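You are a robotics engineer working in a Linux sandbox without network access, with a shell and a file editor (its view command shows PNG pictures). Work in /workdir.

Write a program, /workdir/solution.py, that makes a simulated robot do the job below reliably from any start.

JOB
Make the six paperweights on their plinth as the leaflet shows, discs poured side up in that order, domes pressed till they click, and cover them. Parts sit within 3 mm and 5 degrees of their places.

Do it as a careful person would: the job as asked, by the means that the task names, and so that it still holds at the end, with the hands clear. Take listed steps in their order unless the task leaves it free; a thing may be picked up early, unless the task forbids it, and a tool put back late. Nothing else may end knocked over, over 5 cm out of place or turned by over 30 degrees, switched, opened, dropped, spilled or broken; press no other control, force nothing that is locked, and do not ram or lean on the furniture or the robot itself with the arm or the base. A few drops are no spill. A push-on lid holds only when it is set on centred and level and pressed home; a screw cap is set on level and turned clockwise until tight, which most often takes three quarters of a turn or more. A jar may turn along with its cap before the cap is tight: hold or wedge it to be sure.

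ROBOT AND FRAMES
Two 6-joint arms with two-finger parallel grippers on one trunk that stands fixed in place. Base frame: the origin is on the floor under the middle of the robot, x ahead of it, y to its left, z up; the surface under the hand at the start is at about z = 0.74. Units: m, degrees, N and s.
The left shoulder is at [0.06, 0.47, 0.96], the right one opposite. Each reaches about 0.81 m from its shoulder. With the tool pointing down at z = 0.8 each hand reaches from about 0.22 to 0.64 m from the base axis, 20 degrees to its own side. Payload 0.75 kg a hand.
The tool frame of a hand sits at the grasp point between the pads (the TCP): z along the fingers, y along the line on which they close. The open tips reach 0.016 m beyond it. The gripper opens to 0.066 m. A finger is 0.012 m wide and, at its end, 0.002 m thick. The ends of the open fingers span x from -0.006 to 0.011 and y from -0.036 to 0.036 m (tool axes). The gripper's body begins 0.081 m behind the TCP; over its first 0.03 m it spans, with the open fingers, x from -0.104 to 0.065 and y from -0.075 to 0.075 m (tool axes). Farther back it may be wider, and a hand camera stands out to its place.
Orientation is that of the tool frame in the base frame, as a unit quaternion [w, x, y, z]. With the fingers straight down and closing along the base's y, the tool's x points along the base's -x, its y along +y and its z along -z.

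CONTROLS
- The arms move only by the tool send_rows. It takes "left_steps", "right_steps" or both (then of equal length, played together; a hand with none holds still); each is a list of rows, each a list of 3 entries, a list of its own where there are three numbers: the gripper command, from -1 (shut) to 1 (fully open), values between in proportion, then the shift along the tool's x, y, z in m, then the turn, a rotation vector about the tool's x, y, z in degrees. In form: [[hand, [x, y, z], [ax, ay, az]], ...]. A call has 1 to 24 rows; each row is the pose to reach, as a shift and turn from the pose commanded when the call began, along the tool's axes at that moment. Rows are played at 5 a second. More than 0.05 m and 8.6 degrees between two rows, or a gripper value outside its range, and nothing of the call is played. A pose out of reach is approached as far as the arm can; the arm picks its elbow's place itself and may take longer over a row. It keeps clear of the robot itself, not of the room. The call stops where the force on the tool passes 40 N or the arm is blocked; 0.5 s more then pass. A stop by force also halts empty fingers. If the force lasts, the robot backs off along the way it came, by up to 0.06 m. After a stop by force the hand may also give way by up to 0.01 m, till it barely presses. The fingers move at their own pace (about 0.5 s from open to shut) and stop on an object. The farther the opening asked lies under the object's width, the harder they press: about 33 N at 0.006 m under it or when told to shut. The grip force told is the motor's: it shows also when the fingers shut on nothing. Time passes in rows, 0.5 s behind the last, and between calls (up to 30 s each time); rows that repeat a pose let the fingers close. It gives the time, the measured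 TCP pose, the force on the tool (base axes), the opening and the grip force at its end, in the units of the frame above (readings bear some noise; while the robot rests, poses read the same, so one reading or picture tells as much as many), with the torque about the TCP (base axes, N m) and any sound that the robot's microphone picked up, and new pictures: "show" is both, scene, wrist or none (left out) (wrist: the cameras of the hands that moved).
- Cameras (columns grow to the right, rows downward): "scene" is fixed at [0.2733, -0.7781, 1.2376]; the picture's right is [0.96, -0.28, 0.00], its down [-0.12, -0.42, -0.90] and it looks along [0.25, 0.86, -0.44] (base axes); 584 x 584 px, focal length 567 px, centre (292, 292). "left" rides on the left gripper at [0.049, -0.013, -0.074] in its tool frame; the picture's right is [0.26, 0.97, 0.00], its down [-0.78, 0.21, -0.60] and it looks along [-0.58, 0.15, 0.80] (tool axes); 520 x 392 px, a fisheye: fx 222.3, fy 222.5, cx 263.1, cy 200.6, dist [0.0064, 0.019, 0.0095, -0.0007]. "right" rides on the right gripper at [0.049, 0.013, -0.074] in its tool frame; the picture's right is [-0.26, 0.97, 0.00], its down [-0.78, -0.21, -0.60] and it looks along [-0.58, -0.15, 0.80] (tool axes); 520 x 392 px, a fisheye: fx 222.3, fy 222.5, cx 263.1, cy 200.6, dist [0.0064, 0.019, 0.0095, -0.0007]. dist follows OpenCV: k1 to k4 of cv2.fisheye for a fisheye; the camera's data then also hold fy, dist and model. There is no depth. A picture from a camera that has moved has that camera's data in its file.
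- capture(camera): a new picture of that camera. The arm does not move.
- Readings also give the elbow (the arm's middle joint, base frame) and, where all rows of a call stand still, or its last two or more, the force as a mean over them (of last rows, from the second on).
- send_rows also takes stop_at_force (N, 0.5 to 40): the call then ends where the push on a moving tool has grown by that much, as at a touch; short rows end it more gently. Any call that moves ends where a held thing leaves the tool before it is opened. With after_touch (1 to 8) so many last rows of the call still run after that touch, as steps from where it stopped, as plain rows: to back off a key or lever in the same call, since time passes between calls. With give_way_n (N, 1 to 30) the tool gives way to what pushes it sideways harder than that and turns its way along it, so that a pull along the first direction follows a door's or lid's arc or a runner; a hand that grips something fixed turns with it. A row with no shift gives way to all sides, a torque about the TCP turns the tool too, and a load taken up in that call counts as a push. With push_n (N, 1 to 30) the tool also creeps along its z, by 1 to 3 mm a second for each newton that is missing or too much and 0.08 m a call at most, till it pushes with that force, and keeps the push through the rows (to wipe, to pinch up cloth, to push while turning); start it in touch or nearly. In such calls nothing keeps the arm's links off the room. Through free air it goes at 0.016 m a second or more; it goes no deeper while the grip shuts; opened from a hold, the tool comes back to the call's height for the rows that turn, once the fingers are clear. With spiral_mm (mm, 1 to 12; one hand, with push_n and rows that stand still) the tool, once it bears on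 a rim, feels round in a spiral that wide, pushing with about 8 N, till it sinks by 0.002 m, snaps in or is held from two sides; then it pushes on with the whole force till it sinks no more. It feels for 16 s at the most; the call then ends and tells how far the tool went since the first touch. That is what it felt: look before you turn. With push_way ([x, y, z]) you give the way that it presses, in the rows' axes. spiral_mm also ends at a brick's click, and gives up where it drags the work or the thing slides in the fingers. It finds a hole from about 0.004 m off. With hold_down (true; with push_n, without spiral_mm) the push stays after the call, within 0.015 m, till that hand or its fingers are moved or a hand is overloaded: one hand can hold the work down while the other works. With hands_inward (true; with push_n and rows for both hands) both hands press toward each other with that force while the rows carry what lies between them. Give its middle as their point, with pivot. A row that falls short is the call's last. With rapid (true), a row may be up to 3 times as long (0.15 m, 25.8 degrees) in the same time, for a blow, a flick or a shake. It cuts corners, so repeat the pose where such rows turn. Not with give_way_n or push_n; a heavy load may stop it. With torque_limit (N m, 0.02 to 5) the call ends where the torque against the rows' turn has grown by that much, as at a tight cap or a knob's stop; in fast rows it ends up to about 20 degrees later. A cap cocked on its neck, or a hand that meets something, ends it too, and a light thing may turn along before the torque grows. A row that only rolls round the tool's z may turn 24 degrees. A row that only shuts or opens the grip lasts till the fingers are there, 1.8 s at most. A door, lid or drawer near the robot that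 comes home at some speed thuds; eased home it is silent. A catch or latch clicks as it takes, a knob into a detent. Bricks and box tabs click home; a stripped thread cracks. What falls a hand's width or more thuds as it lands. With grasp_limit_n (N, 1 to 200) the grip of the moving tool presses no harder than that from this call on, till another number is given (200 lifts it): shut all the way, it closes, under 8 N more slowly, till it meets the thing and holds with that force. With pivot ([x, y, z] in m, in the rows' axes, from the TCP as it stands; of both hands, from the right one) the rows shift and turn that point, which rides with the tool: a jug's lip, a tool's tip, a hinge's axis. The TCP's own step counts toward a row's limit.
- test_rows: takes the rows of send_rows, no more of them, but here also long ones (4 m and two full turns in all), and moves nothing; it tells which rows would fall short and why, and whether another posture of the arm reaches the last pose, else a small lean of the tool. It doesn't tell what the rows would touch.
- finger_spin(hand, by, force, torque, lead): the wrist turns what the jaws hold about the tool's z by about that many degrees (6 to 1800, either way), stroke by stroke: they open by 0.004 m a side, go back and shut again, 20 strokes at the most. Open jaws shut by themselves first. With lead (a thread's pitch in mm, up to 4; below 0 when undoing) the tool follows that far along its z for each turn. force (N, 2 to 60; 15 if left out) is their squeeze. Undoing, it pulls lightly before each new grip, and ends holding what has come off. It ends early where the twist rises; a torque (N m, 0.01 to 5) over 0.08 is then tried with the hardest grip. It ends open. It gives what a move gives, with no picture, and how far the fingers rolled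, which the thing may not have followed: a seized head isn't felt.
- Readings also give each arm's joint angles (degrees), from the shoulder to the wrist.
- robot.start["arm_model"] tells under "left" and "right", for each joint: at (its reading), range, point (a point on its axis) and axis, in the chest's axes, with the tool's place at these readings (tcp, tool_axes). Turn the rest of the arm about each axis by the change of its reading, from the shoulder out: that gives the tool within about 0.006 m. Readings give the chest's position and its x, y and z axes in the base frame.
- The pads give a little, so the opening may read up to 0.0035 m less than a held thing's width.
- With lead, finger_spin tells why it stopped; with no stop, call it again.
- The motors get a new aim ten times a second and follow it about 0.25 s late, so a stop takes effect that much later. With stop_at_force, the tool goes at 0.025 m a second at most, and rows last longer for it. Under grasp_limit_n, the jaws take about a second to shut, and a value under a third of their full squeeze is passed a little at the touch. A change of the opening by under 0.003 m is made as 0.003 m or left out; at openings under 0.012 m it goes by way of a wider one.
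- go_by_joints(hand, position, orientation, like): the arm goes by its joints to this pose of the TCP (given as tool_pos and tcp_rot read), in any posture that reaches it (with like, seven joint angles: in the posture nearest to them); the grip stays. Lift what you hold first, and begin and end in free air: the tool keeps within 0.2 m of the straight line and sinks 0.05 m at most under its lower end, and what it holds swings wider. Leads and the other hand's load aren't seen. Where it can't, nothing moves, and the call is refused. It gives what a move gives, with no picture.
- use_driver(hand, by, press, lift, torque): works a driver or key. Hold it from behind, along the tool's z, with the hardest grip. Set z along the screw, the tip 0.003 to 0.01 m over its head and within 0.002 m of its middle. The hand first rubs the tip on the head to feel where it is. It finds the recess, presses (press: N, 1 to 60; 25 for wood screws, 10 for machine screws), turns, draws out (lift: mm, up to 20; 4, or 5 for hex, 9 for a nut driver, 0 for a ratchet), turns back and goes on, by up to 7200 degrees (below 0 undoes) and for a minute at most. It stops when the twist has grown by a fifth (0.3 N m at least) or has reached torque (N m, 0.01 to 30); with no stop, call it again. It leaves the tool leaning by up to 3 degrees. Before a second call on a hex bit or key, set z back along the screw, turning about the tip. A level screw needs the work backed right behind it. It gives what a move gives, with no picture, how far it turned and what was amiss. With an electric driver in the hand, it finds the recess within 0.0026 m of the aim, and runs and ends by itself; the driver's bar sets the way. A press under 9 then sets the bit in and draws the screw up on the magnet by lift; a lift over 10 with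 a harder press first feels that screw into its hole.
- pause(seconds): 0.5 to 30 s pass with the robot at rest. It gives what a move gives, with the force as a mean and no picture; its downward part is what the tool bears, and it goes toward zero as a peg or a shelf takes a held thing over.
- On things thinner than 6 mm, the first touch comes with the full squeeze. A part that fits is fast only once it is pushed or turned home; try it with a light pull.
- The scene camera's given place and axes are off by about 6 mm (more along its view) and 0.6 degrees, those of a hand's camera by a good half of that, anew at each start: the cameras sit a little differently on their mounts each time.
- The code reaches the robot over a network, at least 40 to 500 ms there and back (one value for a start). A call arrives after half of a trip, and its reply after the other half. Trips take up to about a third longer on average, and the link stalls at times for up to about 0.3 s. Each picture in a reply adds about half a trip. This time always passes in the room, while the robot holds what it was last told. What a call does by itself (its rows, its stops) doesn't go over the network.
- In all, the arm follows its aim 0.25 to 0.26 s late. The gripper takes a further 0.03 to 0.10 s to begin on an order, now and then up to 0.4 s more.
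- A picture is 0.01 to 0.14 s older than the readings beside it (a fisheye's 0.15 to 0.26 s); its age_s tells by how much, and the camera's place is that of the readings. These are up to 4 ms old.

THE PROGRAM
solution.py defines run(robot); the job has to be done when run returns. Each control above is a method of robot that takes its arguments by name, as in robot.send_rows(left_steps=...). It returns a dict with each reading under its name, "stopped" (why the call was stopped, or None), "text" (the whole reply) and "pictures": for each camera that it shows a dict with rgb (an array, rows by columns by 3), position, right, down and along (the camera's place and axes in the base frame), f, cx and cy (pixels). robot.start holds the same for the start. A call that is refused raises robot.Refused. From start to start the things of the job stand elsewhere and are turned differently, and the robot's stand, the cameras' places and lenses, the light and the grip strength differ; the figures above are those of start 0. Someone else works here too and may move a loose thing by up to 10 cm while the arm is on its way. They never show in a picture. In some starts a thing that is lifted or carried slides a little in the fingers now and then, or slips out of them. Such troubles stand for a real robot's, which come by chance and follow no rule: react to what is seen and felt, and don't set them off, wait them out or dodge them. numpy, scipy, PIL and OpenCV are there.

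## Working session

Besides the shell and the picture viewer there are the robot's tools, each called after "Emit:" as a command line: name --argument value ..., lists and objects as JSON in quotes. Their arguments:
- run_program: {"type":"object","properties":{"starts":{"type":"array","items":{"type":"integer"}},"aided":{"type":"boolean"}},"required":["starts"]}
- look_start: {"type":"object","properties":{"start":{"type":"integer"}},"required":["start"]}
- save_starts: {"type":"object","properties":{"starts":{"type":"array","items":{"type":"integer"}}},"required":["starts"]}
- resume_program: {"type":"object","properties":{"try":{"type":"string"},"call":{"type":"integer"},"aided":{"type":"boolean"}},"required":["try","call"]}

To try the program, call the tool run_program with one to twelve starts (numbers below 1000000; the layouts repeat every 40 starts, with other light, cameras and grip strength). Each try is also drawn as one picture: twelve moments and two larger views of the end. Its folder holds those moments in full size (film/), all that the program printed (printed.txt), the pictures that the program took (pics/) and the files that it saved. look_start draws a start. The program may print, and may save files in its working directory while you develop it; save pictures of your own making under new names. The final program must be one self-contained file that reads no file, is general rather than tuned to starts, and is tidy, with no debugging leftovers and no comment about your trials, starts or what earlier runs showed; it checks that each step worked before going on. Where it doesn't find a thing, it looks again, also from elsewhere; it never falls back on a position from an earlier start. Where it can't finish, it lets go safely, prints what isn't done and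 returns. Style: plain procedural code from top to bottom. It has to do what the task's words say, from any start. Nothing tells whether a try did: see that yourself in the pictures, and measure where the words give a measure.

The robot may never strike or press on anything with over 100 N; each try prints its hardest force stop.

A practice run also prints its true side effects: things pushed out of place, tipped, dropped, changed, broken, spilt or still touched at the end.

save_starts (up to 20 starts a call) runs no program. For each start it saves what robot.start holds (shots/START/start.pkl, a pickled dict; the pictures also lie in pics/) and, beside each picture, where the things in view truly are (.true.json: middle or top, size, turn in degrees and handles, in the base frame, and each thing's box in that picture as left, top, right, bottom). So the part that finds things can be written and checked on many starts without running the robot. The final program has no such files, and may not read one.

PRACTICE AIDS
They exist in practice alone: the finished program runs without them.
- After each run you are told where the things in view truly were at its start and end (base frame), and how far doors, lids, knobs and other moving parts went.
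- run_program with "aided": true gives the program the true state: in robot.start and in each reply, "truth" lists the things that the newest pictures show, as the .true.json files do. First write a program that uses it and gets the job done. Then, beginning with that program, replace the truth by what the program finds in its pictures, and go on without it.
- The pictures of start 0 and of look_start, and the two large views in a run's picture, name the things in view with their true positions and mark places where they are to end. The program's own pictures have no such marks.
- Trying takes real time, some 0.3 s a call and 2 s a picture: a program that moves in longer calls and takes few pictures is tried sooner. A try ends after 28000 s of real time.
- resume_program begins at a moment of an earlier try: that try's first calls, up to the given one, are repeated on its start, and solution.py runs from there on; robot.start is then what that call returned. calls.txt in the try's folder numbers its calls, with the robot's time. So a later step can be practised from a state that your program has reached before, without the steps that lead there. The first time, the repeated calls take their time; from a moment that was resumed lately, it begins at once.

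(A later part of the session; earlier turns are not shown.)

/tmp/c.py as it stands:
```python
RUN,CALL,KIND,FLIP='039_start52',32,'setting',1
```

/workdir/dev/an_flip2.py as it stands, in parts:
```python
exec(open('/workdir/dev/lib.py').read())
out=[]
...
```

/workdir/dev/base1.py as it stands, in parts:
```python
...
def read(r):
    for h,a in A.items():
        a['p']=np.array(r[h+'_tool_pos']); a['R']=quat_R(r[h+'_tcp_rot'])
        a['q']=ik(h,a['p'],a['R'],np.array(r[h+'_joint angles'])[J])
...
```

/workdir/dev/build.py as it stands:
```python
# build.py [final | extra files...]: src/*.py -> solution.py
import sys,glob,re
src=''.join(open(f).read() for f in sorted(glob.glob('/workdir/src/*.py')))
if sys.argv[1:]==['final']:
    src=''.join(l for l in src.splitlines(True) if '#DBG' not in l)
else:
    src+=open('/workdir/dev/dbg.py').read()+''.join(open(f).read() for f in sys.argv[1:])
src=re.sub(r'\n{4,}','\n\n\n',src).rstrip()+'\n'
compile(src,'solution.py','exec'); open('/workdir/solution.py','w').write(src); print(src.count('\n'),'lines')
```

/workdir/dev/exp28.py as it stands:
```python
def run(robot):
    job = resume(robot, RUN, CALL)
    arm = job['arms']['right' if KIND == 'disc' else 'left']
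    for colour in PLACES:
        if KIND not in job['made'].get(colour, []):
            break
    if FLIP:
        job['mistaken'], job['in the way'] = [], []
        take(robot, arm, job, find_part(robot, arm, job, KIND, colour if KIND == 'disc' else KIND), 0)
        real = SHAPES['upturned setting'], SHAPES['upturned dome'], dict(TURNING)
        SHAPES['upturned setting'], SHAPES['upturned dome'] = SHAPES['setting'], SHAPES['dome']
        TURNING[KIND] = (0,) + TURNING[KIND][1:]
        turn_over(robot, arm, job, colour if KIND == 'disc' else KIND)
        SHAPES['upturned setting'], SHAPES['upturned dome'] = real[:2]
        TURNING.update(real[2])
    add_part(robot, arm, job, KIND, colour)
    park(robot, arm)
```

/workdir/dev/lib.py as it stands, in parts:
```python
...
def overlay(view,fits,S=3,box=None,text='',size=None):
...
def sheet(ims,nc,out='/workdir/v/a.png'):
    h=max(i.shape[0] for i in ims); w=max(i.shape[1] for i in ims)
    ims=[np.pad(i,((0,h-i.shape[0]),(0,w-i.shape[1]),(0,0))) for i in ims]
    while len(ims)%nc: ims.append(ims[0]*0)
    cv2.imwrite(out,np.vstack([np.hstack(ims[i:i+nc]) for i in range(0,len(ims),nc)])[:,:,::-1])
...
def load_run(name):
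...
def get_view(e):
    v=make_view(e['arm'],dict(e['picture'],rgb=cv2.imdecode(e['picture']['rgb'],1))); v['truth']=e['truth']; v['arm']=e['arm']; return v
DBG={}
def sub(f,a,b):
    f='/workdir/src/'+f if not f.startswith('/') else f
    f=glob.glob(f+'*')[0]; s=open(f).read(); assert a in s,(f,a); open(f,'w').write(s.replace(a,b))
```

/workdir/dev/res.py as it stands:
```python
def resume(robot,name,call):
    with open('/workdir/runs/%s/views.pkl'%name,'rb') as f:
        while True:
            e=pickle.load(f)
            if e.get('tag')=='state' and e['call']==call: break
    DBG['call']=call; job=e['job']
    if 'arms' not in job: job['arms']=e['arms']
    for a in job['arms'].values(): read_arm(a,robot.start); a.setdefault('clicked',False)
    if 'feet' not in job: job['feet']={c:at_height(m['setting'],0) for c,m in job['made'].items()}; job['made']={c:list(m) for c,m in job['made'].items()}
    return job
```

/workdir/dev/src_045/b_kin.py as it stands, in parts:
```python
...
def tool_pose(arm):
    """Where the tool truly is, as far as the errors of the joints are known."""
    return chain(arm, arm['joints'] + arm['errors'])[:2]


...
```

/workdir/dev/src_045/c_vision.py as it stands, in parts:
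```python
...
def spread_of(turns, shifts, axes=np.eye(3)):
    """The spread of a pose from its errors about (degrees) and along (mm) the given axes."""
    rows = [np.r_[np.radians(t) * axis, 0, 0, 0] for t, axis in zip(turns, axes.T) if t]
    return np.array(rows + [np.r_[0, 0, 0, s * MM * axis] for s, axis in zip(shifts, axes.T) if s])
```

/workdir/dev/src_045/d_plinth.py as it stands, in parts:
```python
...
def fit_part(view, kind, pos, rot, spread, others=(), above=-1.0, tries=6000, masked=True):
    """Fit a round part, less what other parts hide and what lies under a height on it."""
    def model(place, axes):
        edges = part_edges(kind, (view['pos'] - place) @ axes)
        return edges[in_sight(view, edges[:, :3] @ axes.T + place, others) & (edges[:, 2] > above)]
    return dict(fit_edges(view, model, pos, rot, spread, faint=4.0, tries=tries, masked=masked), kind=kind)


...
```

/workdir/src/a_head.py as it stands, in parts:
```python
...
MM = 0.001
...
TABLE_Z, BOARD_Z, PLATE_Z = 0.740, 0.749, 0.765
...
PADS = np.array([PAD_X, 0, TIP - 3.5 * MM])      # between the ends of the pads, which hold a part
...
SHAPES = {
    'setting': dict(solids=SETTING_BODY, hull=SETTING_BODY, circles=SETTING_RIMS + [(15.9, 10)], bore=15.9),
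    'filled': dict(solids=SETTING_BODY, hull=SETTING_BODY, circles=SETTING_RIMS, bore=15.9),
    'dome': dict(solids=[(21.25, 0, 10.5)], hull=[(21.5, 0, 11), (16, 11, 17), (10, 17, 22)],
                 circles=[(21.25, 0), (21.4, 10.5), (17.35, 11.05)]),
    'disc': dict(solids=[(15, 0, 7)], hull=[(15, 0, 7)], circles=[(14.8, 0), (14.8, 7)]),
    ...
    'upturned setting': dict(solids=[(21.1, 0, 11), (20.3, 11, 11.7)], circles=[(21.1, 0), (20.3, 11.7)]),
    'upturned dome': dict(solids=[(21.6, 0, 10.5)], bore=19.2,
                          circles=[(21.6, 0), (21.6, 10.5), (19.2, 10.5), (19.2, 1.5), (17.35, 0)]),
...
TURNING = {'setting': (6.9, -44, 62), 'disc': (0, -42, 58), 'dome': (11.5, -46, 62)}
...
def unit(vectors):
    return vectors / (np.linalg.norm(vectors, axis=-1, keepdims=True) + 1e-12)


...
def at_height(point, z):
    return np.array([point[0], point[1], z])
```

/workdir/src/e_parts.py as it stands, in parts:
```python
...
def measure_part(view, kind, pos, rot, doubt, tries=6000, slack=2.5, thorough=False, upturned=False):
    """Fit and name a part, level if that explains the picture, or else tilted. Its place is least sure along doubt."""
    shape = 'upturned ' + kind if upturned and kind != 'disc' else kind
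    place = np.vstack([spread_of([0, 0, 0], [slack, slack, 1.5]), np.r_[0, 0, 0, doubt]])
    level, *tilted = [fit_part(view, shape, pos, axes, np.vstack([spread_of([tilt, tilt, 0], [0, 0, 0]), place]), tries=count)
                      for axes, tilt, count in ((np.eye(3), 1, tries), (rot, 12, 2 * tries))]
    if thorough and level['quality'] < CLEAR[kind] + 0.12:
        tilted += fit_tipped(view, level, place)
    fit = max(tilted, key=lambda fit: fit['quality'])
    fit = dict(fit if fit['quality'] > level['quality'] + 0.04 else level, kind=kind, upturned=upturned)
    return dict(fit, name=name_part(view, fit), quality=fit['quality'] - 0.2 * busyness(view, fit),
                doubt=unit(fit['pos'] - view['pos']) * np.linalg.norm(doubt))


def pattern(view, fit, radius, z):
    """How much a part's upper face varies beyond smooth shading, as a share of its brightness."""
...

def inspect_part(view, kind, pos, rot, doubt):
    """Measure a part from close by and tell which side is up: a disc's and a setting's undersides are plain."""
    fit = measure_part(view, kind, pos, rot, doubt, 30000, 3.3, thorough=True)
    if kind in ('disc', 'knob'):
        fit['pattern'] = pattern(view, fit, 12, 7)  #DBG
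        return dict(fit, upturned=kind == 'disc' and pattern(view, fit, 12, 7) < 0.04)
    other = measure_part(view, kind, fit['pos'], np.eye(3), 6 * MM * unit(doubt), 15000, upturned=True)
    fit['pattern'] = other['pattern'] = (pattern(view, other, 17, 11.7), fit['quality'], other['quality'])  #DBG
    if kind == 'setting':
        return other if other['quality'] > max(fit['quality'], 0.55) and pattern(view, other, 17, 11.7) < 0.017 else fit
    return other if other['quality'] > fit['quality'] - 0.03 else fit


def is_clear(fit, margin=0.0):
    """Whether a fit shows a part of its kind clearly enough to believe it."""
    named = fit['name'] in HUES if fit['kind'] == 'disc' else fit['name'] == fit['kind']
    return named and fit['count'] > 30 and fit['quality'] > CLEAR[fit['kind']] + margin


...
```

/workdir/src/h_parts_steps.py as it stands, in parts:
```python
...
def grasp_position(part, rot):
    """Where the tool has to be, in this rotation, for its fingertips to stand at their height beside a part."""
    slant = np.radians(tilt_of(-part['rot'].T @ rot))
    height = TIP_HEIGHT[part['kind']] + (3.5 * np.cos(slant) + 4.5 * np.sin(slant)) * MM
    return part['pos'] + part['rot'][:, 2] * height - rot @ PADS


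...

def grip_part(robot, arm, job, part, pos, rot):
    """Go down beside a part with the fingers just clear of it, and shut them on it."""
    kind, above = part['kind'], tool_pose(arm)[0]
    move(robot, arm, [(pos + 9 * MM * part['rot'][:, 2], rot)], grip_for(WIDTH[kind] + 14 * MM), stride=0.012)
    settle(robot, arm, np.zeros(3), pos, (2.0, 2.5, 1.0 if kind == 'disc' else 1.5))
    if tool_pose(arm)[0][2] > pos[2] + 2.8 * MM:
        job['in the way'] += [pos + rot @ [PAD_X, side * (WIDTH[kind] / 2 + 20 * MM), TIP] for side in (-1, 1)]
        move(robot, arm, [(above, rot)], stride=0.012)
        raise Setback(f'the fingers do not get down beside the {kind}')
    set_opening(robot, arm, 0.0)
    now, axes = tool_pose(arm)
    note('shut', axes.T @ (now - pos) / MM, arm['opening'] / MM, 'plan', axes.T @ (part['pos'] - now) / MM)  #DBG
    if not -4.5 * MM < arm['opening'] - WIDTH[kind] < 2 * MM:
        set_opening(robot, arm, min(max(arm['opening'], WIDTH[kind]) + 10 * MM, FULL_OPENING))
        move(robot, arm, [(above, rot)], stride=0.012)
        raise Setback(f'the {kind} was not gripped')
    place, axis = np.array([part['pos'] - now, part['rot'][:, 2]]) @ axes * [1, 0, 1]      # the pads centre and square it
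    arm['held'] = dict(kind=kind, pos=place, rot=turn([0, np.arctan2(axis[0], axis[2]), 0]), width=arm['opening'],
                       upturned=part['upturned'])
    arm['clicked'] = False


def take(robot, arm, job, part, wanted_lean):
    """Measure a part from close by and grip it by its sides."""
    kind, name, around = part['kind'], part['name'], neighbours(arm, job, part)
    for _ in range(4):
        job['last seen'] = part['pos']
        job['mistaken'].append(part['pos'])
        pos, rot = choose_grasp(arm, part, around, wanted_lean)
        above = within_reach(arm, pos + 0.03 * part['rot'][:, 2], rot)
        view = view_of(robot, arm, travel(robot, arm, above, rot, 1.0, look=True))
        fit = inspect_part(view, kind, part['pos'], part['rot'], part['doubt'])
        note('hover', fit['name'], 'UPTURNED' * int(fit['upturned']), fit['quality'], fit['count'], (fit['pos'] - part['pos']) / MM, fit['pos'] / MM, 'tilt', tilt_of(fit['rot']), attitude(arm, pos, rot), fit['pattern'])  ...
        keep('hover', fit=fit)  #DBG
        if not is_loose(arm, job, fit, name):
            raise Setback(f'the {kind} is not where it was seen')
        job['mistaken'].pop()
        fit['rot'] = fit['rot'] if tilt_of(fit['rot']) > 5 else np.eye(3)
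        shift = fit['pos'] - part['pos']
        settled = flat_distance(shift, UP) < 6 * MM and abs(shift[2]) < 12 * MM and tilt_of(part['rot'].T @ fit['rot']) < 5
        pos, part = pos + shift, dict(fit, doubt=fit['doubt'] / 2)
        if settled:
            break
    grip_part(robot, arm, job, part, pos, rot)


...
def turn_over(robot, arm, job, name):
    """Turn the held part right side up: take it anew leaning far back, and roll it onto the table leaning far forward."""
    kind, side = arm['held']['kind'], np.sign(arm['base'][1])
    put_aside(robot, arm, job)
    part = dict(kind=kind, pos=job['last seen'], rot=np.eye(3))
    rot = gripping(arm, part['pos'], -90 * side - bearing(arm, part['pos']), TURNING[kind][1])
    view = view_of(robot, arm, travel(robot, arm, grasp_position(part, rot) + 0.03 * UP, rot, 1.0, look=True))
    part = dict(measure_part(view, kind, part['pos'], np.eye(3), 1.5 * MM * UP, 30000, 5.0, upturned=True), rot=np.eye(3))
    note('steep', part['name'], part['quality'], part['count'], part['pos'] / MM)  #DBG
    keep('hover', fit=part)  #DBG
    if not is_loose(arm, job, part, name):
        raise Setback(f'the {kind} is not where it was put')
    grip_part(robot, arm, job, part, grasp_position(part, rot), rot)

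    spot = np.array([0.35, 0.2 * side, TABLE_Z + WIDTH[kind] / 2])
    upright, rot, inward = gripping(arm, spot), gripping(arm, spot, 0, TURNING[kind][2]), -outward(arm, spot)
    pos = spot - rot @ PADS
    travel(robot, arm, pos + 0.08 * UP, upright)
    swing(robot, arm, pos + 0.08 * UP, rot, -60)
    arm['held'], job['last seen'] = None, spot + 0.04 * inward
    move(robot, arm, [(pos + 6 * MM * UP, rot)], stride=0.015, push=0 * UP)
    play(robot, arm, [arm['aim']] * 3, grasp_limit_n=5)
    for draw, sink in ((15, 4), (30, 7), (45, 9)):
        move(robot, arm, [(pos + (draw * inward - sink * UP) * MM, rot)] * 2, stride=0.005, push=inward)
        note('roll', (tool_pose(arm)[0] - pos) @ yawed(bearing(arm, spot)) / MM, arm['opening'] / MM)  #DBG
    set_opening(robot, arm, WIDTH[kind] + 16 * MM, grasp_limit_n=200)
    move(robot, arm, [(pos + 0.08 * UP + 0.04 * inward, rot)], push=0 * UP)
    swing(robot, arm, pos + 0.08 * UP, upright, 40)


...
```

Emit:
resume_program --try "039_start52" --call 32

```text
start 52: the program ran to its end; ended at 223 s after 62 calls; force stops 0; side effects: none; picture: runs/047_start52/film.png
truly, at the start (base frame, m): slate plinth middle [0.485, 0.099, 0.752], turned 177.0 degrees; metal setting middle [0.472, 0.318, 0.758], turned -164.0 degrees; teal poured disc middle [0.505, -0.279, 0.759], turned -85.0 degrees; metal setting middle [0.503, 0.252, 0.758], turned -90.0 degrees; orange poured disc middle [0.563, -0.274, 0.759], turned -85.0 degrees; metal setting middle [0.575, 0.324, 0.758], turned -90.0 degrees; purple poured disc middle [0.494, -0.155, 0.759], turned -85.0 degrees; metal setting middle [0.575, 0.252, 0.758], turned -90.0 degrees; yellow poured disc middle [0.557, -0.212, 0.759],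 turned -85.0 degrees; metal setting middle [0.647, 0.324, 0.758], turned -90.0 degrees; blue poured disc middle [0.552, -0.15, 0.759], turned -85.0 degrees; metal setting middle [0.671, 0.209, 0.756], turned 108.0 degrees; pink poured disc middle [0.5, -0.217, 0.759], turned -85.0 degrees; clear cover middle [0.666, -0.267, 0.784], turned 90.0 degrees; glass dome middle [0.503, 0.468, 0.76], turned -90.0 degrees; glass dome middle [0.503, 0.396, 0.76], turned -90.0 degrees
truly, at the end (base frame, m): slate plinth middle [0.337, -0.003, 0.752], turned 179.0 degrees; metal setting middle [0.401, -0.036, 0.77], turned 167.0 degrees; teal poured disc middle [0.505, -0.279, 0.759], turned -85.0 degrees; metal setting middle [0.503, 0.252, 0.758], turned -90.0 degrees; orange poured disc middle [0.563, -0.274, 0.759], turned -85.0 degrees; metal setting middle [0.575, 0.324, 0.758], turned -90.0 degrees; purple poured disc middle [0.494, -0.155, 0.759], turned -85.0 degrees; metal setting middle [0.575, 0.252, 0.758], turned -90.0 degrees; yellow poured disc middle [0.557, -0.212, 0.759], turned -85.0 degrees; metal setting middle [0.647, 0.324, 0.758], turned -90.0 degrees; blue poured disc middle [0.552, -0.15, 0.759], turned -85.0 degrees; metal setting middle [0.671, 0.209, 0.756], turned 108.0 degrees; pink poured disc middle [0.5, -0.217, 0.759], turned -85.0 degrees; clear cover middle [0.666, -0.267, 0.784], turned 90.0 degrees; glass dome middle [0.503, 0.468, 0.76], turned -90.0 degrees; glass dome middle [0.503, 0.396, 0.76], turned -90.0 degrees
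```

```bash
cd /workdir; grep -v miss runs/047_start52/log.txt | cut -c1-220; cat runs/047_start52/printed.txt
```

```text
c33 v0 survey setting ((dome [501.2 399.3 749.0] 0.475) (setting [501.9 255.8 747.1] 0.508) (dome [648.2 401.4 743.7] 0.428) (setting [574.8 256.3 746.4] 0.51) (dome [563.8 411.1 737.7] 0.391) (setting [472.9 326.7 737.6
c34 v1 hover setting  0.518 190 [-2.97 -4.46 10.9] [470.0 322.3 748.5] tilt 0.35 (-5.51e-15 -0) (0.0825 0.518 0.528)
c37 v1 shut [1.16 0.46 0.00] 40.9 plan [1.63 -0.50 22.0]
c43 v2 steep setting 0.444 193 [318.4 321.2 740.2]
c46 v2 shut [0.25 -1.08 -0.49] 40.9 plan [-5.24 1.10 21.4]
c47 v2 ANCHOR left [0.02 -0.71 40.6 0.13 -100.3 -0.01]
c51 v2 roll [-11.2 -0.44 -1.14] 41.5
c52 v2 roll [-26.3 0.56 -4.71] 41.2
c53 v2 roll [-33.5 -0.67 -5.65] 41.2
c55 v2 ANCHOR left [0.11 4.61 -46.6 -0.09 106.7 -0.30]
c56 v2 ===== setting pink
c57 v3 survey setting ((setting [320.5 224.0 736.9] 0.468) (setting [492.2 391.9 746.8] 0.382) (setting [248.4 80.8 743.9] 0.347) (setting [421.2 78.1 745.3] 0.304) (setting [454.1 71.7 746.3] 0.269) (setting [382.1 94.2
c58 v4 hover setting UPTURNED 0.687 73 [-0.91 2.26 8.54] [319.5 226.3 745.4] tilt 0.673 (-1.32e-15 2.0) (0.017 0.378 0.687)
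c61 v4 shut [-0.58 0.12 -0.82] 40.3 plan [4.06 -0.21 22.9]
c67 v5 steep setting 0.629 55 [318.6 321.5 747.5]
c70 v5 shut [0.82 -1.40 0.69] 40.3 plan [-6.07 1.51 20.1]
c71 v5 ANCHOR left [0.04 -1.08 40.7 -0.07 -100.1 -0.19]
c75 v5 roll [-12.6 -0.09 -1.67] 40.9
c76 v5 roll [-26.5 -0.85 -3.70] 40.9
c77 v5 roll [-35.7 -0.44 -4.98] 40.9
c79 v5 ANCHOR left [-0.09 5.24 -47.2 -0.08 106.3 -0.10]
c80 v5 ===== setting pink
c81 v6 survey setting ((setting [317.9 222.8 733.7] 0.608) (setting [492.2 392.0 745.7] 0.365) (setting [249.9 81.5 743.4] 0.294) (setting [451.3 74.0 748.7] 0.268))
c82 v7 hover setting  0.598 190 [-1.01 2.96 5.85] [316.9 225.8 739.6] tilt 0.496 (1.23e-15 2.0) (0.0918 0.598 0.603)
c85 v7 shut [-0.38 -0.03 -1.21] 40.6 plan [3.84 0.04 23.3]
c86 v8    held 0.527 186 [3.68 0.33 23.0] tilt [0.79 9.55 -0.14]
c86 v8    plinth 0.734 148 [1.02 -0.17 -0.16] tilt 0.128
c86 v8 gap setting pink [-2.63 -1.66 22.6]
c87 v8 start 10.0 (-0.142 11.7) [1.25 0.30 9.73]
c90 v9    held 0.483 184 [3.93 0.35 23.0] tilt [-0.18 5.90 -0.05]
c90 v9    plinth 0.725 119 [-0.05 -0.13 0.05] tilt 0.0875
c90 v9 gap setting pink [-1.19 -0.45 1.74]
c90 v9 stroke 3 along 1.2 off 1.3 depth 3.8 tilt 5.9
c93 v10    plinth 0.697 139 [0.40 -0.70 -0.06] tilt 0.381
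c93 v10 placed True setting pink setting (0.56 171 [-1.17 1.16 -0.20] 0) (0.56 168 [-1.03 1.14 -0.62] 0.711)
c93 v10    foot 0.551 171 [-1.19 1.26 0.00]
```

```bash
cd /workdir; cat > /tmp/e3.py <<'EOF'
exec(open('/workdir/dev/lib.py').read())
sub('e_parts',"""other['quality'] > max(fit['quality'], 0.55) and pattern(view, other, 17, 11.7) < 0.017""","""other['quality'] > max(fit['quality'] + 0.1, 0.58) and pattern(view, other, 17, 11.7) < 0.035""")
EOF
python3 /tmp/e3.py; echo "RUN,CALL,KIND,FLIP='039_start50',116,'disc',1" > /tmp/c.py; python3 dev/build.py dev/res.py /tmp/c.py dev/exp28.py
```

```text
1755 lines
```

Emit:
resume_program --try "039_start50" --call 116

```text
start 50: the program crashed; ended at 594 s after 168 calls; force stops 10, the hardest at 46 N; side effects: none; picture: runs/048_start50/film.png
truly, at the start (base frame, m): slate plinth middle [0.491, 0.001, 0.752], turned -19.0 degrees; metal setting middle [0.441, 0.278, 0.758], turned -30.0 degrees; teal poured disc middle [0.438, -0.329, 0.759], turned -92.0 degrees; metal setting middle [0.421, 0.202, 0.758], turned 41.0 degrees; orange poured disc middle [0.496, -0.331, 0.759], turned -92.0 degrees; metal setting middle [0.531, 0.261, 0.758], turned -2.0 degrees; purple poured disc middle [0.443, -0.205, 0.759], turned -92.0 degrees; metal setting middle [0.525, 0.202, 0.758], turned -90.0 degrees; yellow poured disc middle [0.498, -0.269, 0.759], turned -92.0 degrees; metal setting middle [0.597, 0.274, 0.758], turned -90.0 degrees; blue poured disc middle [0.501, -0.207, 0.759], turned -92.0 degrees; metal setting middle [0.605, 0.173, 0.758], turned 28.0 degrees; pink poured disc middle [0.44, -0.267, 0.759], turned -92.0 degrees; clear cover middle [0.623, -0.273, 0.784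], turned -92.0 degrees; glass dome middle [0.453, 0.418, 0.76], turned -90.0 degrees; glass dome middle [0.453, 0.346, 0.76], turned -90.0 degrees
truly, at the end (base frame, m): 
Traceback (most recent call last):
  File "solution.py", line 1754, in run
    add_part(robot, arm, job, KIND, colour)
    ~~~~~~~~^^^^^^^^^^^^^^^^^^^^^^^^^^^^^^^
  File "solution.py", line 1466, in add_part
    raise Failed(f'the {kind} of the {colour} paperweight could not be placed')
<run_path>.Failed: the disc of the pink paperweight could not be placed
```

```bash
cd /workdir; grep -v miss runs/048_start50/log.txt | cut -c1-220; cat runs/048_start50/printed.txt
```

```text
c117 v0 survey pink ((teal [438.4 -321.0 756.0] 0.779) (pink [657.0 -73.3 746.0] 0.681) (blue [499.4 -196.2 754.6] 0.758) (purple [440.7 -194.8 752.8] 0.696) (yellow [498.0 -259.5 756.2] 0.722) (pink [439.3 -258.2 756.5]
c118 v1 hover pink  0.738 50 [1.09 -0.50 1.30] [440.4 -258.7 757.8] tilt 0.416 (1.57e-15 -0) 0.0971
c121 v1 shut [2.04 -0.19 1.00] 28.1 plan [0.78 0.14 19.3]
c127 v2 steep pink 0.855 50 [318.0 -323.9 742.1]
c130 v2 shut [1.87 0.58 0.74] 28.1 plan [-5.53 -0.77 19.1]
c131 v2 ANCHOR right [-0.17 -2.83 39.1 -0.04 -92.3 -0.08]
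c135 v2 roll [-14.6 -0.16 -2.35] 28.8
c136 v2 roll [-27.7 -0.77 -5.50] 28.4
c137 v2 roll [-42.8 0.55 -7.16] 28.8
c139 v2 ANCHOR right [0.03 7.18 -46.4 -0.47 98.7 -0.09]
c140 v2 ===== disc pink
c141 v3 survey pink ((pink [319.5 -225.8 737.7] 0.734) (teal [441.5 -322.8 752.9] 0.782) (blue [501.9 -198.1 752.8] 0.792) (purple [443.0 -196.8 753.0] 0.791) (orange [499.2 -323.6 754.6] 0.667) (orange [403.5 -121.8 751
c142 v4 hover pink UPTURNED 0.688 50 [2.33 1.24 -0.50] [321.8 -224.6 737.2] tilt 0.0821 (4.23e-16 -0) 0.00788
c149 v4 shut [-1.46 -3.47 -0.97] 28.1 plan [4.35 3.53 21.3]
c155 v5 steep pink 0.743 50 [316.9 -322.4 736.4]
c162 v5 SETBACK the fingers do not get down beside the disc
c162 v5 ===== disc pink
c163 v6 survey pink ((pink [317.0 -319.2 735.2] 0.736) (teal [441.3 -320.6 753.5] 0.784) (blue [504.2 -194.1 751.6] 0.802) (purple [444.2 -194.2 751.9] 0.766) (yellow [501.0 -259.0 753.7] 0.693) (orange [500.6 -322.1 753
c164 v7 hover pink UPTURNED 0.677 50 [1.13 -1.89 2.59] [318.1 -321.1 737.8] tilt 0.153 (-14.9 -0) 0.00771
c170 v7 shut [-1.22 -1.09 -0.99] 28.1 plan [4.00 1.20 21.3]
c176 v8 steep pink 0.774 50 [321.2 -322.1 735.9]
c183 v8 SETBACK the fingers do not get down beside the disc
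c183 v8 ===== disc pink
c184 v9 survey pink ((pink [320.9 -318.2 734.0] 0.744) (teal [441.7 -320.3 752.2] 0.832) (blue [501.8 -195.6 753.5] 0.799) (purple [444.8 -193.6 751.0] 0.771) (yellow [499.8 -259.2 754.8] 0.701) (orange [499.8 -322.0 753
c185 v9 DRIFT [-0.00 0.68 0.05 0.16 -1.83 -0.32]
c185 v10 hover pink UPTURNED 0.713 50 [2.24 -2.05 0.69] [323.1 -320.2 734.7] tilt 0.0693 (-29.7 -0) 0.0141
c187 v10 REPLY stopped in row 4 (right hand): the force on the tool passed its limit at 43 N (the readings are from after the stop); the commanded pose is now the measured one (stopped in row 4 (right hand): the force on
c187 v10 SETBACK the arm was stopped on its way
c187 v10 ===== disc pink
c188 v10 ANCHOR right [0.02 -0.02 -0.08 -0.29 0.02 0.69]
c190 v11 survey pink ((pink [319.4 -319.7 739.4] 0.745) (teal [443.1 -320.5 750.9] 0.804) (blue [504.0 -195.0 751.3] 0.812) (purple [444.9 -194.0 751.6] 0.778) (yellow [502.1 -258.8 752.6] 0.708) (orange [500.3 -322.4 75
c191 v12 hover pink UPTURNED 0.718 50 [1.75 -0.11 -1.29] [321.2 -319.8 738.1] tilt 4.5 (-29.7 -0) 0.0114
c194 v12 shut [-2.52 -4.43 -0.37] 28.1 plan [5.74 4.41 20.6]
c200 v13 steep pink 0.741 50 [323.5 -319.7 736.7]
c207 v13 SETBACK the fingers do not get down beside the disc
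c207 v13 ===== disc pink
c208 v14 survey pink ((pink [323.0 -316.6 735.1] 0.75) (teal [441.1 -320.7 753.1] 0.808) (blue [503.1 -194.7 751.7] 0.808) (purple [443.9 -194.7 752.1] 0.77) (yellow [503.2 -258.9 751.5] 0.72) (orange [500.0 -322.0 752.9
c209 v15 hover pink UPTURNED 0.696 50 [2.44 -2.10 0.67] [325.5 -318.7 735.8] tilt 0.28 (-29.7 -0) 0.0137
c216 v15 SETBACK the fingers do not get down beside the disc
c216 v15 ===== disc pink
c217 v16 survey pink ((pink [322.9 -316.7 734.1] 0.798) (teal [441.1 -320.4 752.5] 0.808) (blue [501.7 -195.7 752.6] 0.783) (purple [443.6 -194.0 751.7] 0.761) (yellow [502.2 -258.2 751.2] 0.72) (orange [500.8 -322.1 752
c218 v17 hover pink UPTURNED 0.764 50 [2.59 -3.01 0.49] [325.5 -319.7 734.6] tilt 0.191 (-44.6 -0) 0.0174
c220 v17 REPLY stopped in row 4 (right hand): the force on the tool passed its limit at 43 N (the readings are from after the stop); the commanded pose is now the measured one (stopped in row 4 (right hand): the force on
c220 v17 SETBACK the arm was stopped on its way
c220 v17 ===== disc pink
c221 v17 ANCHOR right [-0.05 0.00 -0.21 -0.21 0.61 0.60]
c223 v18 survey pink ((pink [323.0 -317.1 735.2] 0.729) (teal [442.3 -320.7 751.8] 0.812) (blue [503.8 -194.4 751.3] 0.789) (purple [445.2 -193.5 750.2] 0.779) (yellow [501.7 -258.7 752.7] 0.698) (orange [501.5 -322.6 75
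c224 v19 hover pink UPTURNED 0.751 50 [2.54 -2.65 -1.00] [325.6 -319.8 734.2] tilt 0.492 (-44.6 -0) 0.0116
c228 v19 REPLY stopped in row 4 (right hand): the force on the tool passed its limit at 42 N (the readings are from after the stop); the commanded pose is now the measured one (stopped in row 4 (right hand): the force on
c228 v19 SETBACK the arm was stopped on its way
c228 v19 ===== disc pink
c229 v19 ANCHOR right [-0.04 -0.08 -0.02 -0.30 -0.00 0.13]
c231 v20 survey pink ((pink [321.5 -317.8 738.7] 0.775) (teal [441.4 -320.5 752.9] 0.803) (blue [501.3 -195.8 754.0] 0.809) (purple [444.2 -194.0 751.8] 0.785) (yellow [500.7 -258.8 753.8] 0.691) (orange [499.3 -322.0 75
c232 v21 hover pink UPTURNED 0.749 50 [4.08 -1.86 -4.58] [325.6 -319.6 734.1] tilt 0.171 (-44.6 -0) 0.00995
c236 v21 REPLY stopped in row 4 (right hand): the force on the tool passed its limit at 40 N (the readings are from after the stop); the commanded pose is now the measured one (stopped in row 4 (right hand): the force on
c236 v21 SETBACK the arm was stopped on its way
c236 v21 ===== disc pink
c237 v21 ANCHOR right [-0.01 -0.08 -0.01 0.05 0.11 -0.12]
c239 v22 survey pink ((pink [323.3 -316.7 734.6] 0.736) (teal [441.7 -320.6 752.9] 0.801) (blue [504.6 -194.0 750.5] 0.793) (purple [444.5 -194.1 751.3] 0.778) (yellow [501.7 -258.6 752.5] 0.702) (orange [500.9 -322.3 75
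c240 v23 hover pink UPTURNED 0.752 50 [1.23 -3.59 -0.18] [324.6 -320.3 734.4] tilt 0.291 (-59.5 -0) 0.0136
c243 v23 REPLY stopped in row 4 (right hand): the force on the tool passed its limit at 44 N (the readings are from after the stop); the commanded pose is now the measured one (stopped in row 4 (right hand): the force on
c243 v23 SETBACK the arm was stopped on its way
c243 v23 ===== disc pink
c244 v23 ANCHOR right [-0.03 -0.04 -0.03 -0.21 0.09 0.09]
c246 v24 survey pink ((pink [323.8 -316.9 733.0] 0.78) (teal [441.6 -320.6 753.3] 0.795) (blue [504.3 -194.2 751.4] 0.777) (purple [445.3 -193.9 751.3] 0.789) (yellow [499.6 -259.8 755.9] 0.688) (orange [501.2 -322.3 753
c247 v25 hover pink UPTURNED 0.784 50 [1.11 -3.34 1.15] [324.9 -320.3 734.1] tilt 0.787 (-59.5 -0) 0.0129
c251 v25 REPLY stopped in row 4 (right hand): the force on the tool passed its limit at 44 N (the readings are from after the stop); the commanded pose is now the measured one (stopped in row 4 (right hand): the force on
c251 v25 SETBACK the arm was stopped on its way
c251 v25 ===== disc pink
c252 v25 ANCHOR right [-0.02 -0.08 -0.12 0.01 0.31 -0.09]
c254 v26 survey pink ((pink [323.1 -316.9 734.6] 0.773) (teal [442.3 -320.5 751.3] 0.816) (blue [504.3 -194.1 750.9] 0.785) (purple [444.8 -193.5 750.8] 0.774) (yellow [500.3 -259.2 753.7] 0.696) (orange [499.5 -322.4 75
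c255 v27 hover pink UPTURNED 0.766 50 [2.36 -2.60 0.07] [325.5 -319.5 734.6] tilt 0.173 (-44.6 -0) 0.0111
c259 v27 REPLY stopped in row 4 (right hand): the force on the tool passed its limit at 46 N (the readings are from after the stop); the commanded pose is now the measured one (stopped in row 4 (right hand): the force on
c259 v27 SETBACK the arm was stopped on its way
c259 v27 ===== disc pink
c260 v27 ANCHOR right [-0.05 -0.00 -0.11 -0.20 0.29 0.61]
c262 v28 survey pink ((pink [323.5 -316.4 732.5] 0.776) (teal [441.2 -320.5 753.1] 0.816) (purple [444.2 -193.8 751.6] 0.784) (blue [503.0 -194.6 751.8] 0.83) (yellow [499.4 -259.5 755.3] 0.686) (orange [500.2 -321.9 753
c263 v29 hover pink UPTURNED 0.767 50 [1.43 -3.95 2.37] [324.9 -320.3 734.9] tilt 0.456 (-59.5 -0) 0.0124
c267 v29 REPLY stopped in row 4 (right hand): the force on the tool passed its limit at 40 N (the readings are from after the stop); the commanded pose is now the measured one (stopped in row 4 (right hand): the force on
c267 v29 SETBACK the arm was stopped on its way
c267 v29 ===== disc pink
c268 v29 ANCHOR right [-0.04 -0.02 -0.01 -0.18 -0.02 0.71]
c270 v30 survey pink ((pink [321.8 -318.0 740.1] 0.743) (teal [441.6 -320.5 752.9] 0.812) (blue [501.8 -195.5 753.6] 0.813) (purple [445.1 -193.5 750.5] 0.78) (yellow [499.1 -259.6 755.9] 0.713) (orange [499.1 -322.2 754
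c271 v31 hover pink UPTURNED 0.749 50 [3.18 -1.53 -5.13] [324.9 -319.5 735.0] tilt 0.112 (-44.6 -0) 0.011
c276 v31 REPLY stopped in row 4 (right hand): the force on the tool passed its limit at 40 N (the readings are from after the stop); the commanded pose is now the measured one (stopped in row 4 (right hand): the force on
c276 v31 SETBACK the arm was stopped on its way
c276 v31 ===== disc pink
c277 v31 ANCHOR right [-0.03 -0.02 -0.07 -0.24 0.09 0.70]
c279 v32 survey pink ((pink [323.2 -316.7 734.7] 0.744) (teal [441.6 -320.5 752.6] 0.781) (blue [503.0 -194.6 752.0] 0.817) (purple [444.5 -194.1 751.3] 0.78) (yellow [500.3 -259.0 754.3] 0.697) (orange [498.4 -322.1 755
c280 v33 hover pink UPTURNED 0.774 50 [2.17 -2.88 0.16] [325.4 -319.5 734.8] tilt 0.244 (-44.6 -0) 0.0129
c284 v33 REPLY stopped in row 4 (right hand): the force on the tool passed its limit at 41 N (the readings are from after the stop); the commanded pose is now the measured one (stopped in row 4 (right hand): the force on
c284 v33 SETBACK the arm was stopped on its way
Traceback (most recent call last):
  File "solution.py", line 1754, in run
    add_part(robot, arm, job, KIND, colour)
    ~~~~~~~~^^^^^^^^^^^^^^^^^^^^^^^^^^^^^^^
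  File "solution.py", line 1466, in add_part
    raise Failed(f'the {kind} of the {colour} paperweight could not be placed')
<run_path>.Failed: the disc of the pink paperweight could not be placed
```

```bash
cd /workdir; cat > /tmp/t3.py <<'EOF'
exec(open('/workdir/dev/lib.py').read())
V,K=load_run('048')
ims=[]
for k in K:
    if k['tag']=='hover' and k['n'] in (2,4,5,7,8,10,15,21):
        f=k['fit']; v=get_view(V[k['n']])
        res=[]
        for r0,r1 in ((14.8,14.8),(14.8,14.3),(14.8,13.9),(14.4,13.9),(14.8,13.5)):
            SHAPES['x']=dict(solids=[(r1,0,7)],circles=[(r0,0),(r1,7)])
            u=fit_part(v,'x',f['pos'],np.eye(3),np.vstack([spread_of([0,0,0],[3,3,2]),np.r_[0,0,0,8*MM*unit(f['pos']-v['pos'])]]),tries=20000)
            res.append((round(u['quality'],2),round(u['pos'][2]*1000,1)))
        print(k['n'],res)
        ims.append(overlay(v,[f],S=3,box=50,text=k['n']))
sheet(ims,4)
EOF
python3 /tmp/t3.py
```

```text
2 [(0.75, np.float64(742.2)), (0.68, np.float64(746.2)), (0.64, np.float64(749.3)), (0.68, np.float64(749.2)), (0.61, np.float64(752.4))]
4 [(0.67, np.float64(736.5)), (0.61, np.float64(738.6)), (0.59, np.float64(740.4)), (0.61, np.float64(742.1)), (0.53, np.float64(742.3))]
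5 [(0.76, np.float64(734.4)), (0.69, np.float64(738.4)), (0.63, np.float64(742.1)), (0.68, np.float64(742.1)), (0.58, np.float64(745.3))]
7 [(0.64, np.float64(738.2)), (0.63, np.float64(740.5)), (0.62, np.float64(741.7)), (0.63, np.float64(743.2)), (0.56, np.float64(743.5))]
8 [(0.76, np.float64(735.2)), (0.68, np.float64(738.9)), (0.63, np.float64(742.5)), (0.68, np.float64(742.2)), (0.59, np.float64(745.6))]
10 [(0.65, np.float64(734.4)), (0.65, np.float64(738.8)), (0.66, np.float64(740.7)), (0.66, np.float64(741.4)), (0.59, np.float64(743.1))]
15 [(0.66, np.float64(735.1)), (0.6, np.float64(740.4)), (0.64, np.float64(741.7)), (0.6, np.float64(742.1)), (0.6, np.float64(743.9))]
21 [(0.63, np.float64(733.6)), (0.66, np.float64(738.6)), (0.71, np.float64(741.1)), (0.68, np.float64(741.3)), (0.64, np.float64(743.5))]
```

View /workdir/v/a.png

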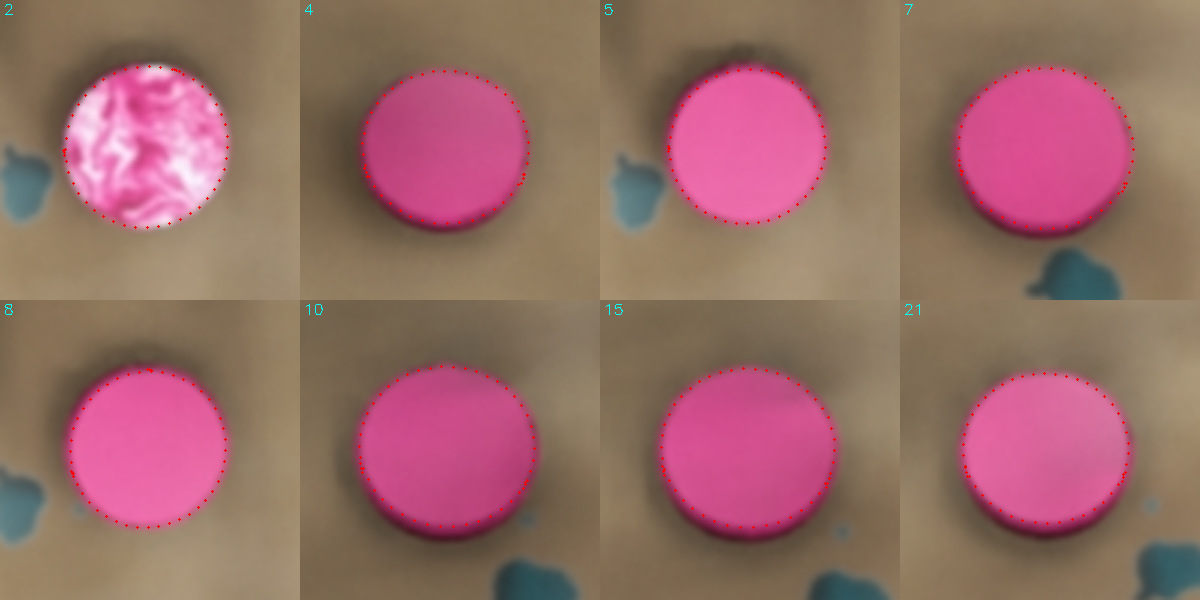

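```bash
cd /workdir; cat > /tmp/e4.py <<'EOF'
exec(open('/workdir/dev/lib.py').read())
sub('a_head',"""    'upturned dome':""","""    'upturned disc': dict(solids=[(14, 0, 7)], circles=[(14.8, 0), (14, 7)]),
    'upturned dome':""")
sub('e_parts',"""    shape = 'upturned ' + kind if upturned and kind != 'disc' else kind
""","""    shape = 'upturned ' * upturned + kind
""")
s=open('/workdir/src/e_parts.py').read()
a=s.index('def inspect_part'); b=s.index('def is_clear')
s=s[:a]+'''def inspect_part(view, kind, pos, rot, doubt):
    """Measure a part from close by and tell which side is up: a disc's and a setting's undersides are plain."""
    fit = measure_part(view, kind, pos, rot, doubt, 30000, 3.3, thorough=True)
    fit['pattern'] = pattern(view, fit, 12, 7)  #DBG
    if kind == 'knob' or kind == 'disc' and pattern(view, fit, 12, 7) > 0.04:
        return fit
    other = measure_part(view, kind, fit['pos'], np.eye(3), 6 * MM * unit(doubt), 15000, upturned=True)
    fit['pattern'] = other['pattern'] = (fit['pattern'], pattern(view, other, 17, 11.7), fit['quality'], other['quality'])  #DBG
    if kind == 'setting':
        return other if other['quality'] > max(fit['quality'] + 0.1, 0.58) and pattern(view, other, 17, 11.7) < 0.035 else fit
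    return other if kind == 'disc' or other['quality'] > fit['quality'] - 0.03 else fit


'''+s[b:]
open('/workdir/src/e_parts.py','w').write(s)
sub('h_parts',"""    return part['pos'] + part['rot'][:, 2] * height - rot @ PADS
""","""    return at_height(part['pos'], max(part['pos'][2], TABLE_Z - MM)) + part['rot'][:, 2] * height - rot @ PADS
""")
sub('h_parts',"""        pos, part = pos + shift, dict(fit, doubt=fit['doubt'] / 2)
        if settled:
            break
    grip_part(robot, arm, job, part, pos, rot)""","""        part = dict(fit, doubt=fit['doubt'] / 2)
        if settled:
            break
    grip_part(robot, arm, job, part, rot)""")
sub('h_parts',"""def grip_part(robot, arm, job, part, pos, rot):""","""def grip_part(robot, arm, job, part, rot):""")
sub('h_parts',"""    kind, above = part['kind'], tool_pose(arm)[0]
""","""    kind, above, pos = part['kind'], tool_pose(arm)[0], grasp_position(part, rot)
""")
sub('h_parts',"""grip_part(robot, arm, job, part, grasp_position(part, rot), rot)""","""grip_part(robot, arm, job, part, rot)""")
sub('/workdir/dev/exp28.py',"""real = SHAPES['upturned setting'], SHAPES['upturned dome'], dict(TURNING)
        SHAPES['upturned setting'], SHAPES['upturned dome'] = SHAPES['setting'], SHAPES['dome']""","""real = SHAPES['upturned ' + KIND], 0, dict(TURNING)
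        SHAPES['upturned ' + KIND] = SHAPES[KIND]""")
sub('/workdir/dev/exp28.py',"""SHAPES['upturned setting'], SHAPES['upturned dome'] = real[:2]""","""SHAPES['upturned ' + KIND] = real[0]""")
EOF
python3 /tmp/e4.py; python3 dev/build.py dev/res.py /tmp/c.py dev/exp28.py
```

```text
1756 lines
```

Emit:
resume_program --try "039_start50" --call 116

```text
start 50: the program ran to its end; ended at 397 s after 64 calls; force stops 0; side effects: none; picture: runs/049_start50/film.png
truly, at the start (base frame, m): slate plinth middle [0.491, 0.001, 0.752], turned -19.0 degrees; metal setting middle [0.441, 0.278, 0.758], turned -30.0 degrees; teal poured disc middle [0.438, -0.329, 0.759], turned -92.0 degrees; metal setting middle [0.421, 0.202, 0.758], turned 41.0 degrees; orange poured disc middle [0.496, -0.331, 0.759], turned -92.0 degrees; metal setting middle [0.531, 0.261, 0.758], turned -2.0 degrees; purple poured disc middle [0.443, -0.205, 0.759], turned -92.0 degrees; metal setting middle [0.525, 0.202, 0.758], turned -90.0 degrees; yellow poured disc middle [0.498, -0.269, 0.759], turned -92.0 degrees; metal setting middle [0.597, 0.274, 0.758], turned -90.0 degrees; blue poured disc middle [0.501, -0.207, 0.759], turned -92.0 degrees; metal setting middle [0.605, 0.173, 0.758], turned 28.0 degrees; pink poured disc middle [0.44, -0.267, 0.759], turned -92.0 degrees; clear cover middle [0.623, -0.273, 0.784], turned -92.0 degrees; glass dome middle [0.453, 0.418, 0.76], turned -90.0 degrees; glass dome middle [0.453, 0.346, 0.76], turned -90.0 degrees
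truly, at the end (base frame, m): slate plinth middle [0.349, -0.004, 0.752], turned -18.0 degrees; metal setting middle [0.401, -0.055, 0.77], turned -61.0 degrees; teal poured disc middle [0.438, -0.329, 0.759], turned -92.0 degrees; metal setting middle [0.338, -0.034, 0.77], turned 16.0 degrees; orange poured disc middle [0.496, -0.331, 0.759], turned -92.0 degrees; metal setting middle [0.276, -0.014, 0.77], turned -29.0 degrees; purple poured disc middle [0.443, -0.205, 0.759], turned -92.0 degrees; metal setting middle [0.421, 0.008, 0.77], turned -112.0 degrees; yellow poured disc middle [0.498, -0.269, 0.759], turned -92.0 degrees; metal setting middle [0.358, 0.029, 0.77], turned -127.0 degrees; blue poured disc middle [0.501, -0.207, 0.759], turned -92.0 degrees; metal setting middle [0.297, 0.046, 0.77], turned -5.0 degrees; pink poured disc middle [0.401, -0.055, 0.775], turned -70.0 degrees; clear cover middle [0.623, -0.273, 0.784], turned -92.0 degrees; glass dome middle [0.453, 0.418, 0.76], turned -90.0 degrees; glass dome middle [0.453, 0.346, 0.76], turned -90.0 degrees
```

```bash
cd /workdir; grep -v miss runs/049_start50/log.txt | cut -c1-160 | head -50; cat runs/049_start50/printed.txt
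```

```text
c117 v0 survey pink ((blue [499.9 -195.9 753.2] 0.775) (teal [438.5 -321.6 753.8] 0.79) (pink [654.0 -75.8 749.2] 0.691) (yellow [498.4 -259.5 754.0] 0.76) (pur
c118 v1 hover pink  0.739 50 [1.05 -0.15 1.86] [440.4 -258.7 758.1] tilt 0.151 (3.44e-15 -0) 0.0997
c123 v1 shut [0.21 0.70 0.17] 28.1 plan [2.80 -0.69 20.1]
c129 v2 steep pink 0.834 50 [320.1 -321.2 741.7]
c132 v2 shut [-0.09 0.23 0.46] 28.1 plan [-3.56 -0.33 19.4]
c133 v2 ANCHOR right [0.09 -2.90 38.9 -0.10 -92.4 0.59]
c137 v2 roll [-12.9 0.27 -1.05] 28.8
c138 v2 roll [-26.4 -0.75 -4.03] 28.8
c139 v2 roll [-41.6 1.37 -7.02] 28.8
c141 v2 ANCHOR right [0.18 7.66 -46.6 -0.09 98.7 -0.10]
c142 v2 ===== disc pink
c143 v3 survey pink ((pink [319.9 -220.4 729.7] 0.768) (teal [441.7 -322.7 752.3] 0.793) (blue [501.0 -197.8 753.8] 0.792) (purple [443.2 -196.6 752.7] 0.77) (o
c144 v4 hover pink UPTURNED 0.636 73 [-0.38 -2.43 12.0] [319.5 -222.9 741.7] tilt 0.339 (4.92e-16 -0) (0.00683 0.119 0.729 0.636)
c147 v4 shut [0.51 -0.39 -0.45] 28.1 plan [2.44 0.42 20.8]
c153 v5 steep pink 0.8 71 [322.0 -322.5 740.1]
c156 v5 shut [-0.36 -0.81 -0.79] 28.1 plan [-3.05 0.77 20.7]
c157 v5 ANCHOR right [-0.01 -2.80 38.8 0.21 -92.3 -0.08]
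c161 v5 roll [-13.1 0.88 -1.50] 28.8
c162 v5 roll [-26.6 -0.32 -3.50] 28.8
c163 v5 roll [-42.5 0.40 -6.72] 28.8
c165 v5 ANCHOR right [-0.01 7.52 -46.8 -0.40 99.0 -0.09]
c166 v5 ===== disc pink
c167 v6 survey pink ((pink [317.2 -224.9 743.9] 0.797) (teal [442.2 -323.0 751.1] 0.796) (purple [443.4 -196.4 752.2] 0.789) (blue [501.4 -197.9 752.9] 0.81) (o
c168 v7 hover pink  0.844 50 [1.76 0.40 -3.35] [319.0 -224.5 740.6] tilt 0.267 (-1.56e-15 -0) 0.111
c171 v7 shut [-0.73 -0.08 -0.81] 28.1 plan [3.84 0.09 21.1]
c172 v8    held 0.645 50 [3.14 -0.45 21.9] tilt [0.07 10.1 0.03]
c172 v8    plinth 0.737 120 [0.99 0.83 -0.26] tilt 0.664
c172 v8    foot 0.521 103 [-0.43 0.81 0.00]
c172 v8 gap disc pink [1.18 1.43 27.0]
c173 v8 start 10.0 (-0.356 10.1) [3.75 0.29 17.3]
c176 v9    held 0.703 50 [3.03 -0.50 21.9] tilt [-0.77 10.2 0.14]
c176 v9    plinth 0.743 104 [0.36 0.31 0.09] tilt 0.699
c176 v9    foot 0.555 57 [-0.64 0.94 0.00]
c176 v9 gap disc pink [0.59 -0.26 6.36]
c176 v9 stroke 1 along -0.591 off 0.646 depth 4.3 tilt 10.2
c179 v10    plinth 0.72 154 [-0.49 0.13 -0.00] tilt 0.668
c179 v10 placed True disc pink pink (0.875 44 [0.41 -0.02 0.03] 0) (0.894 44 [-0.20 -0.56 1.33] 2.2)
c179 v10    foot 0.522 148 [-0.50 0.71 0.00]
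```

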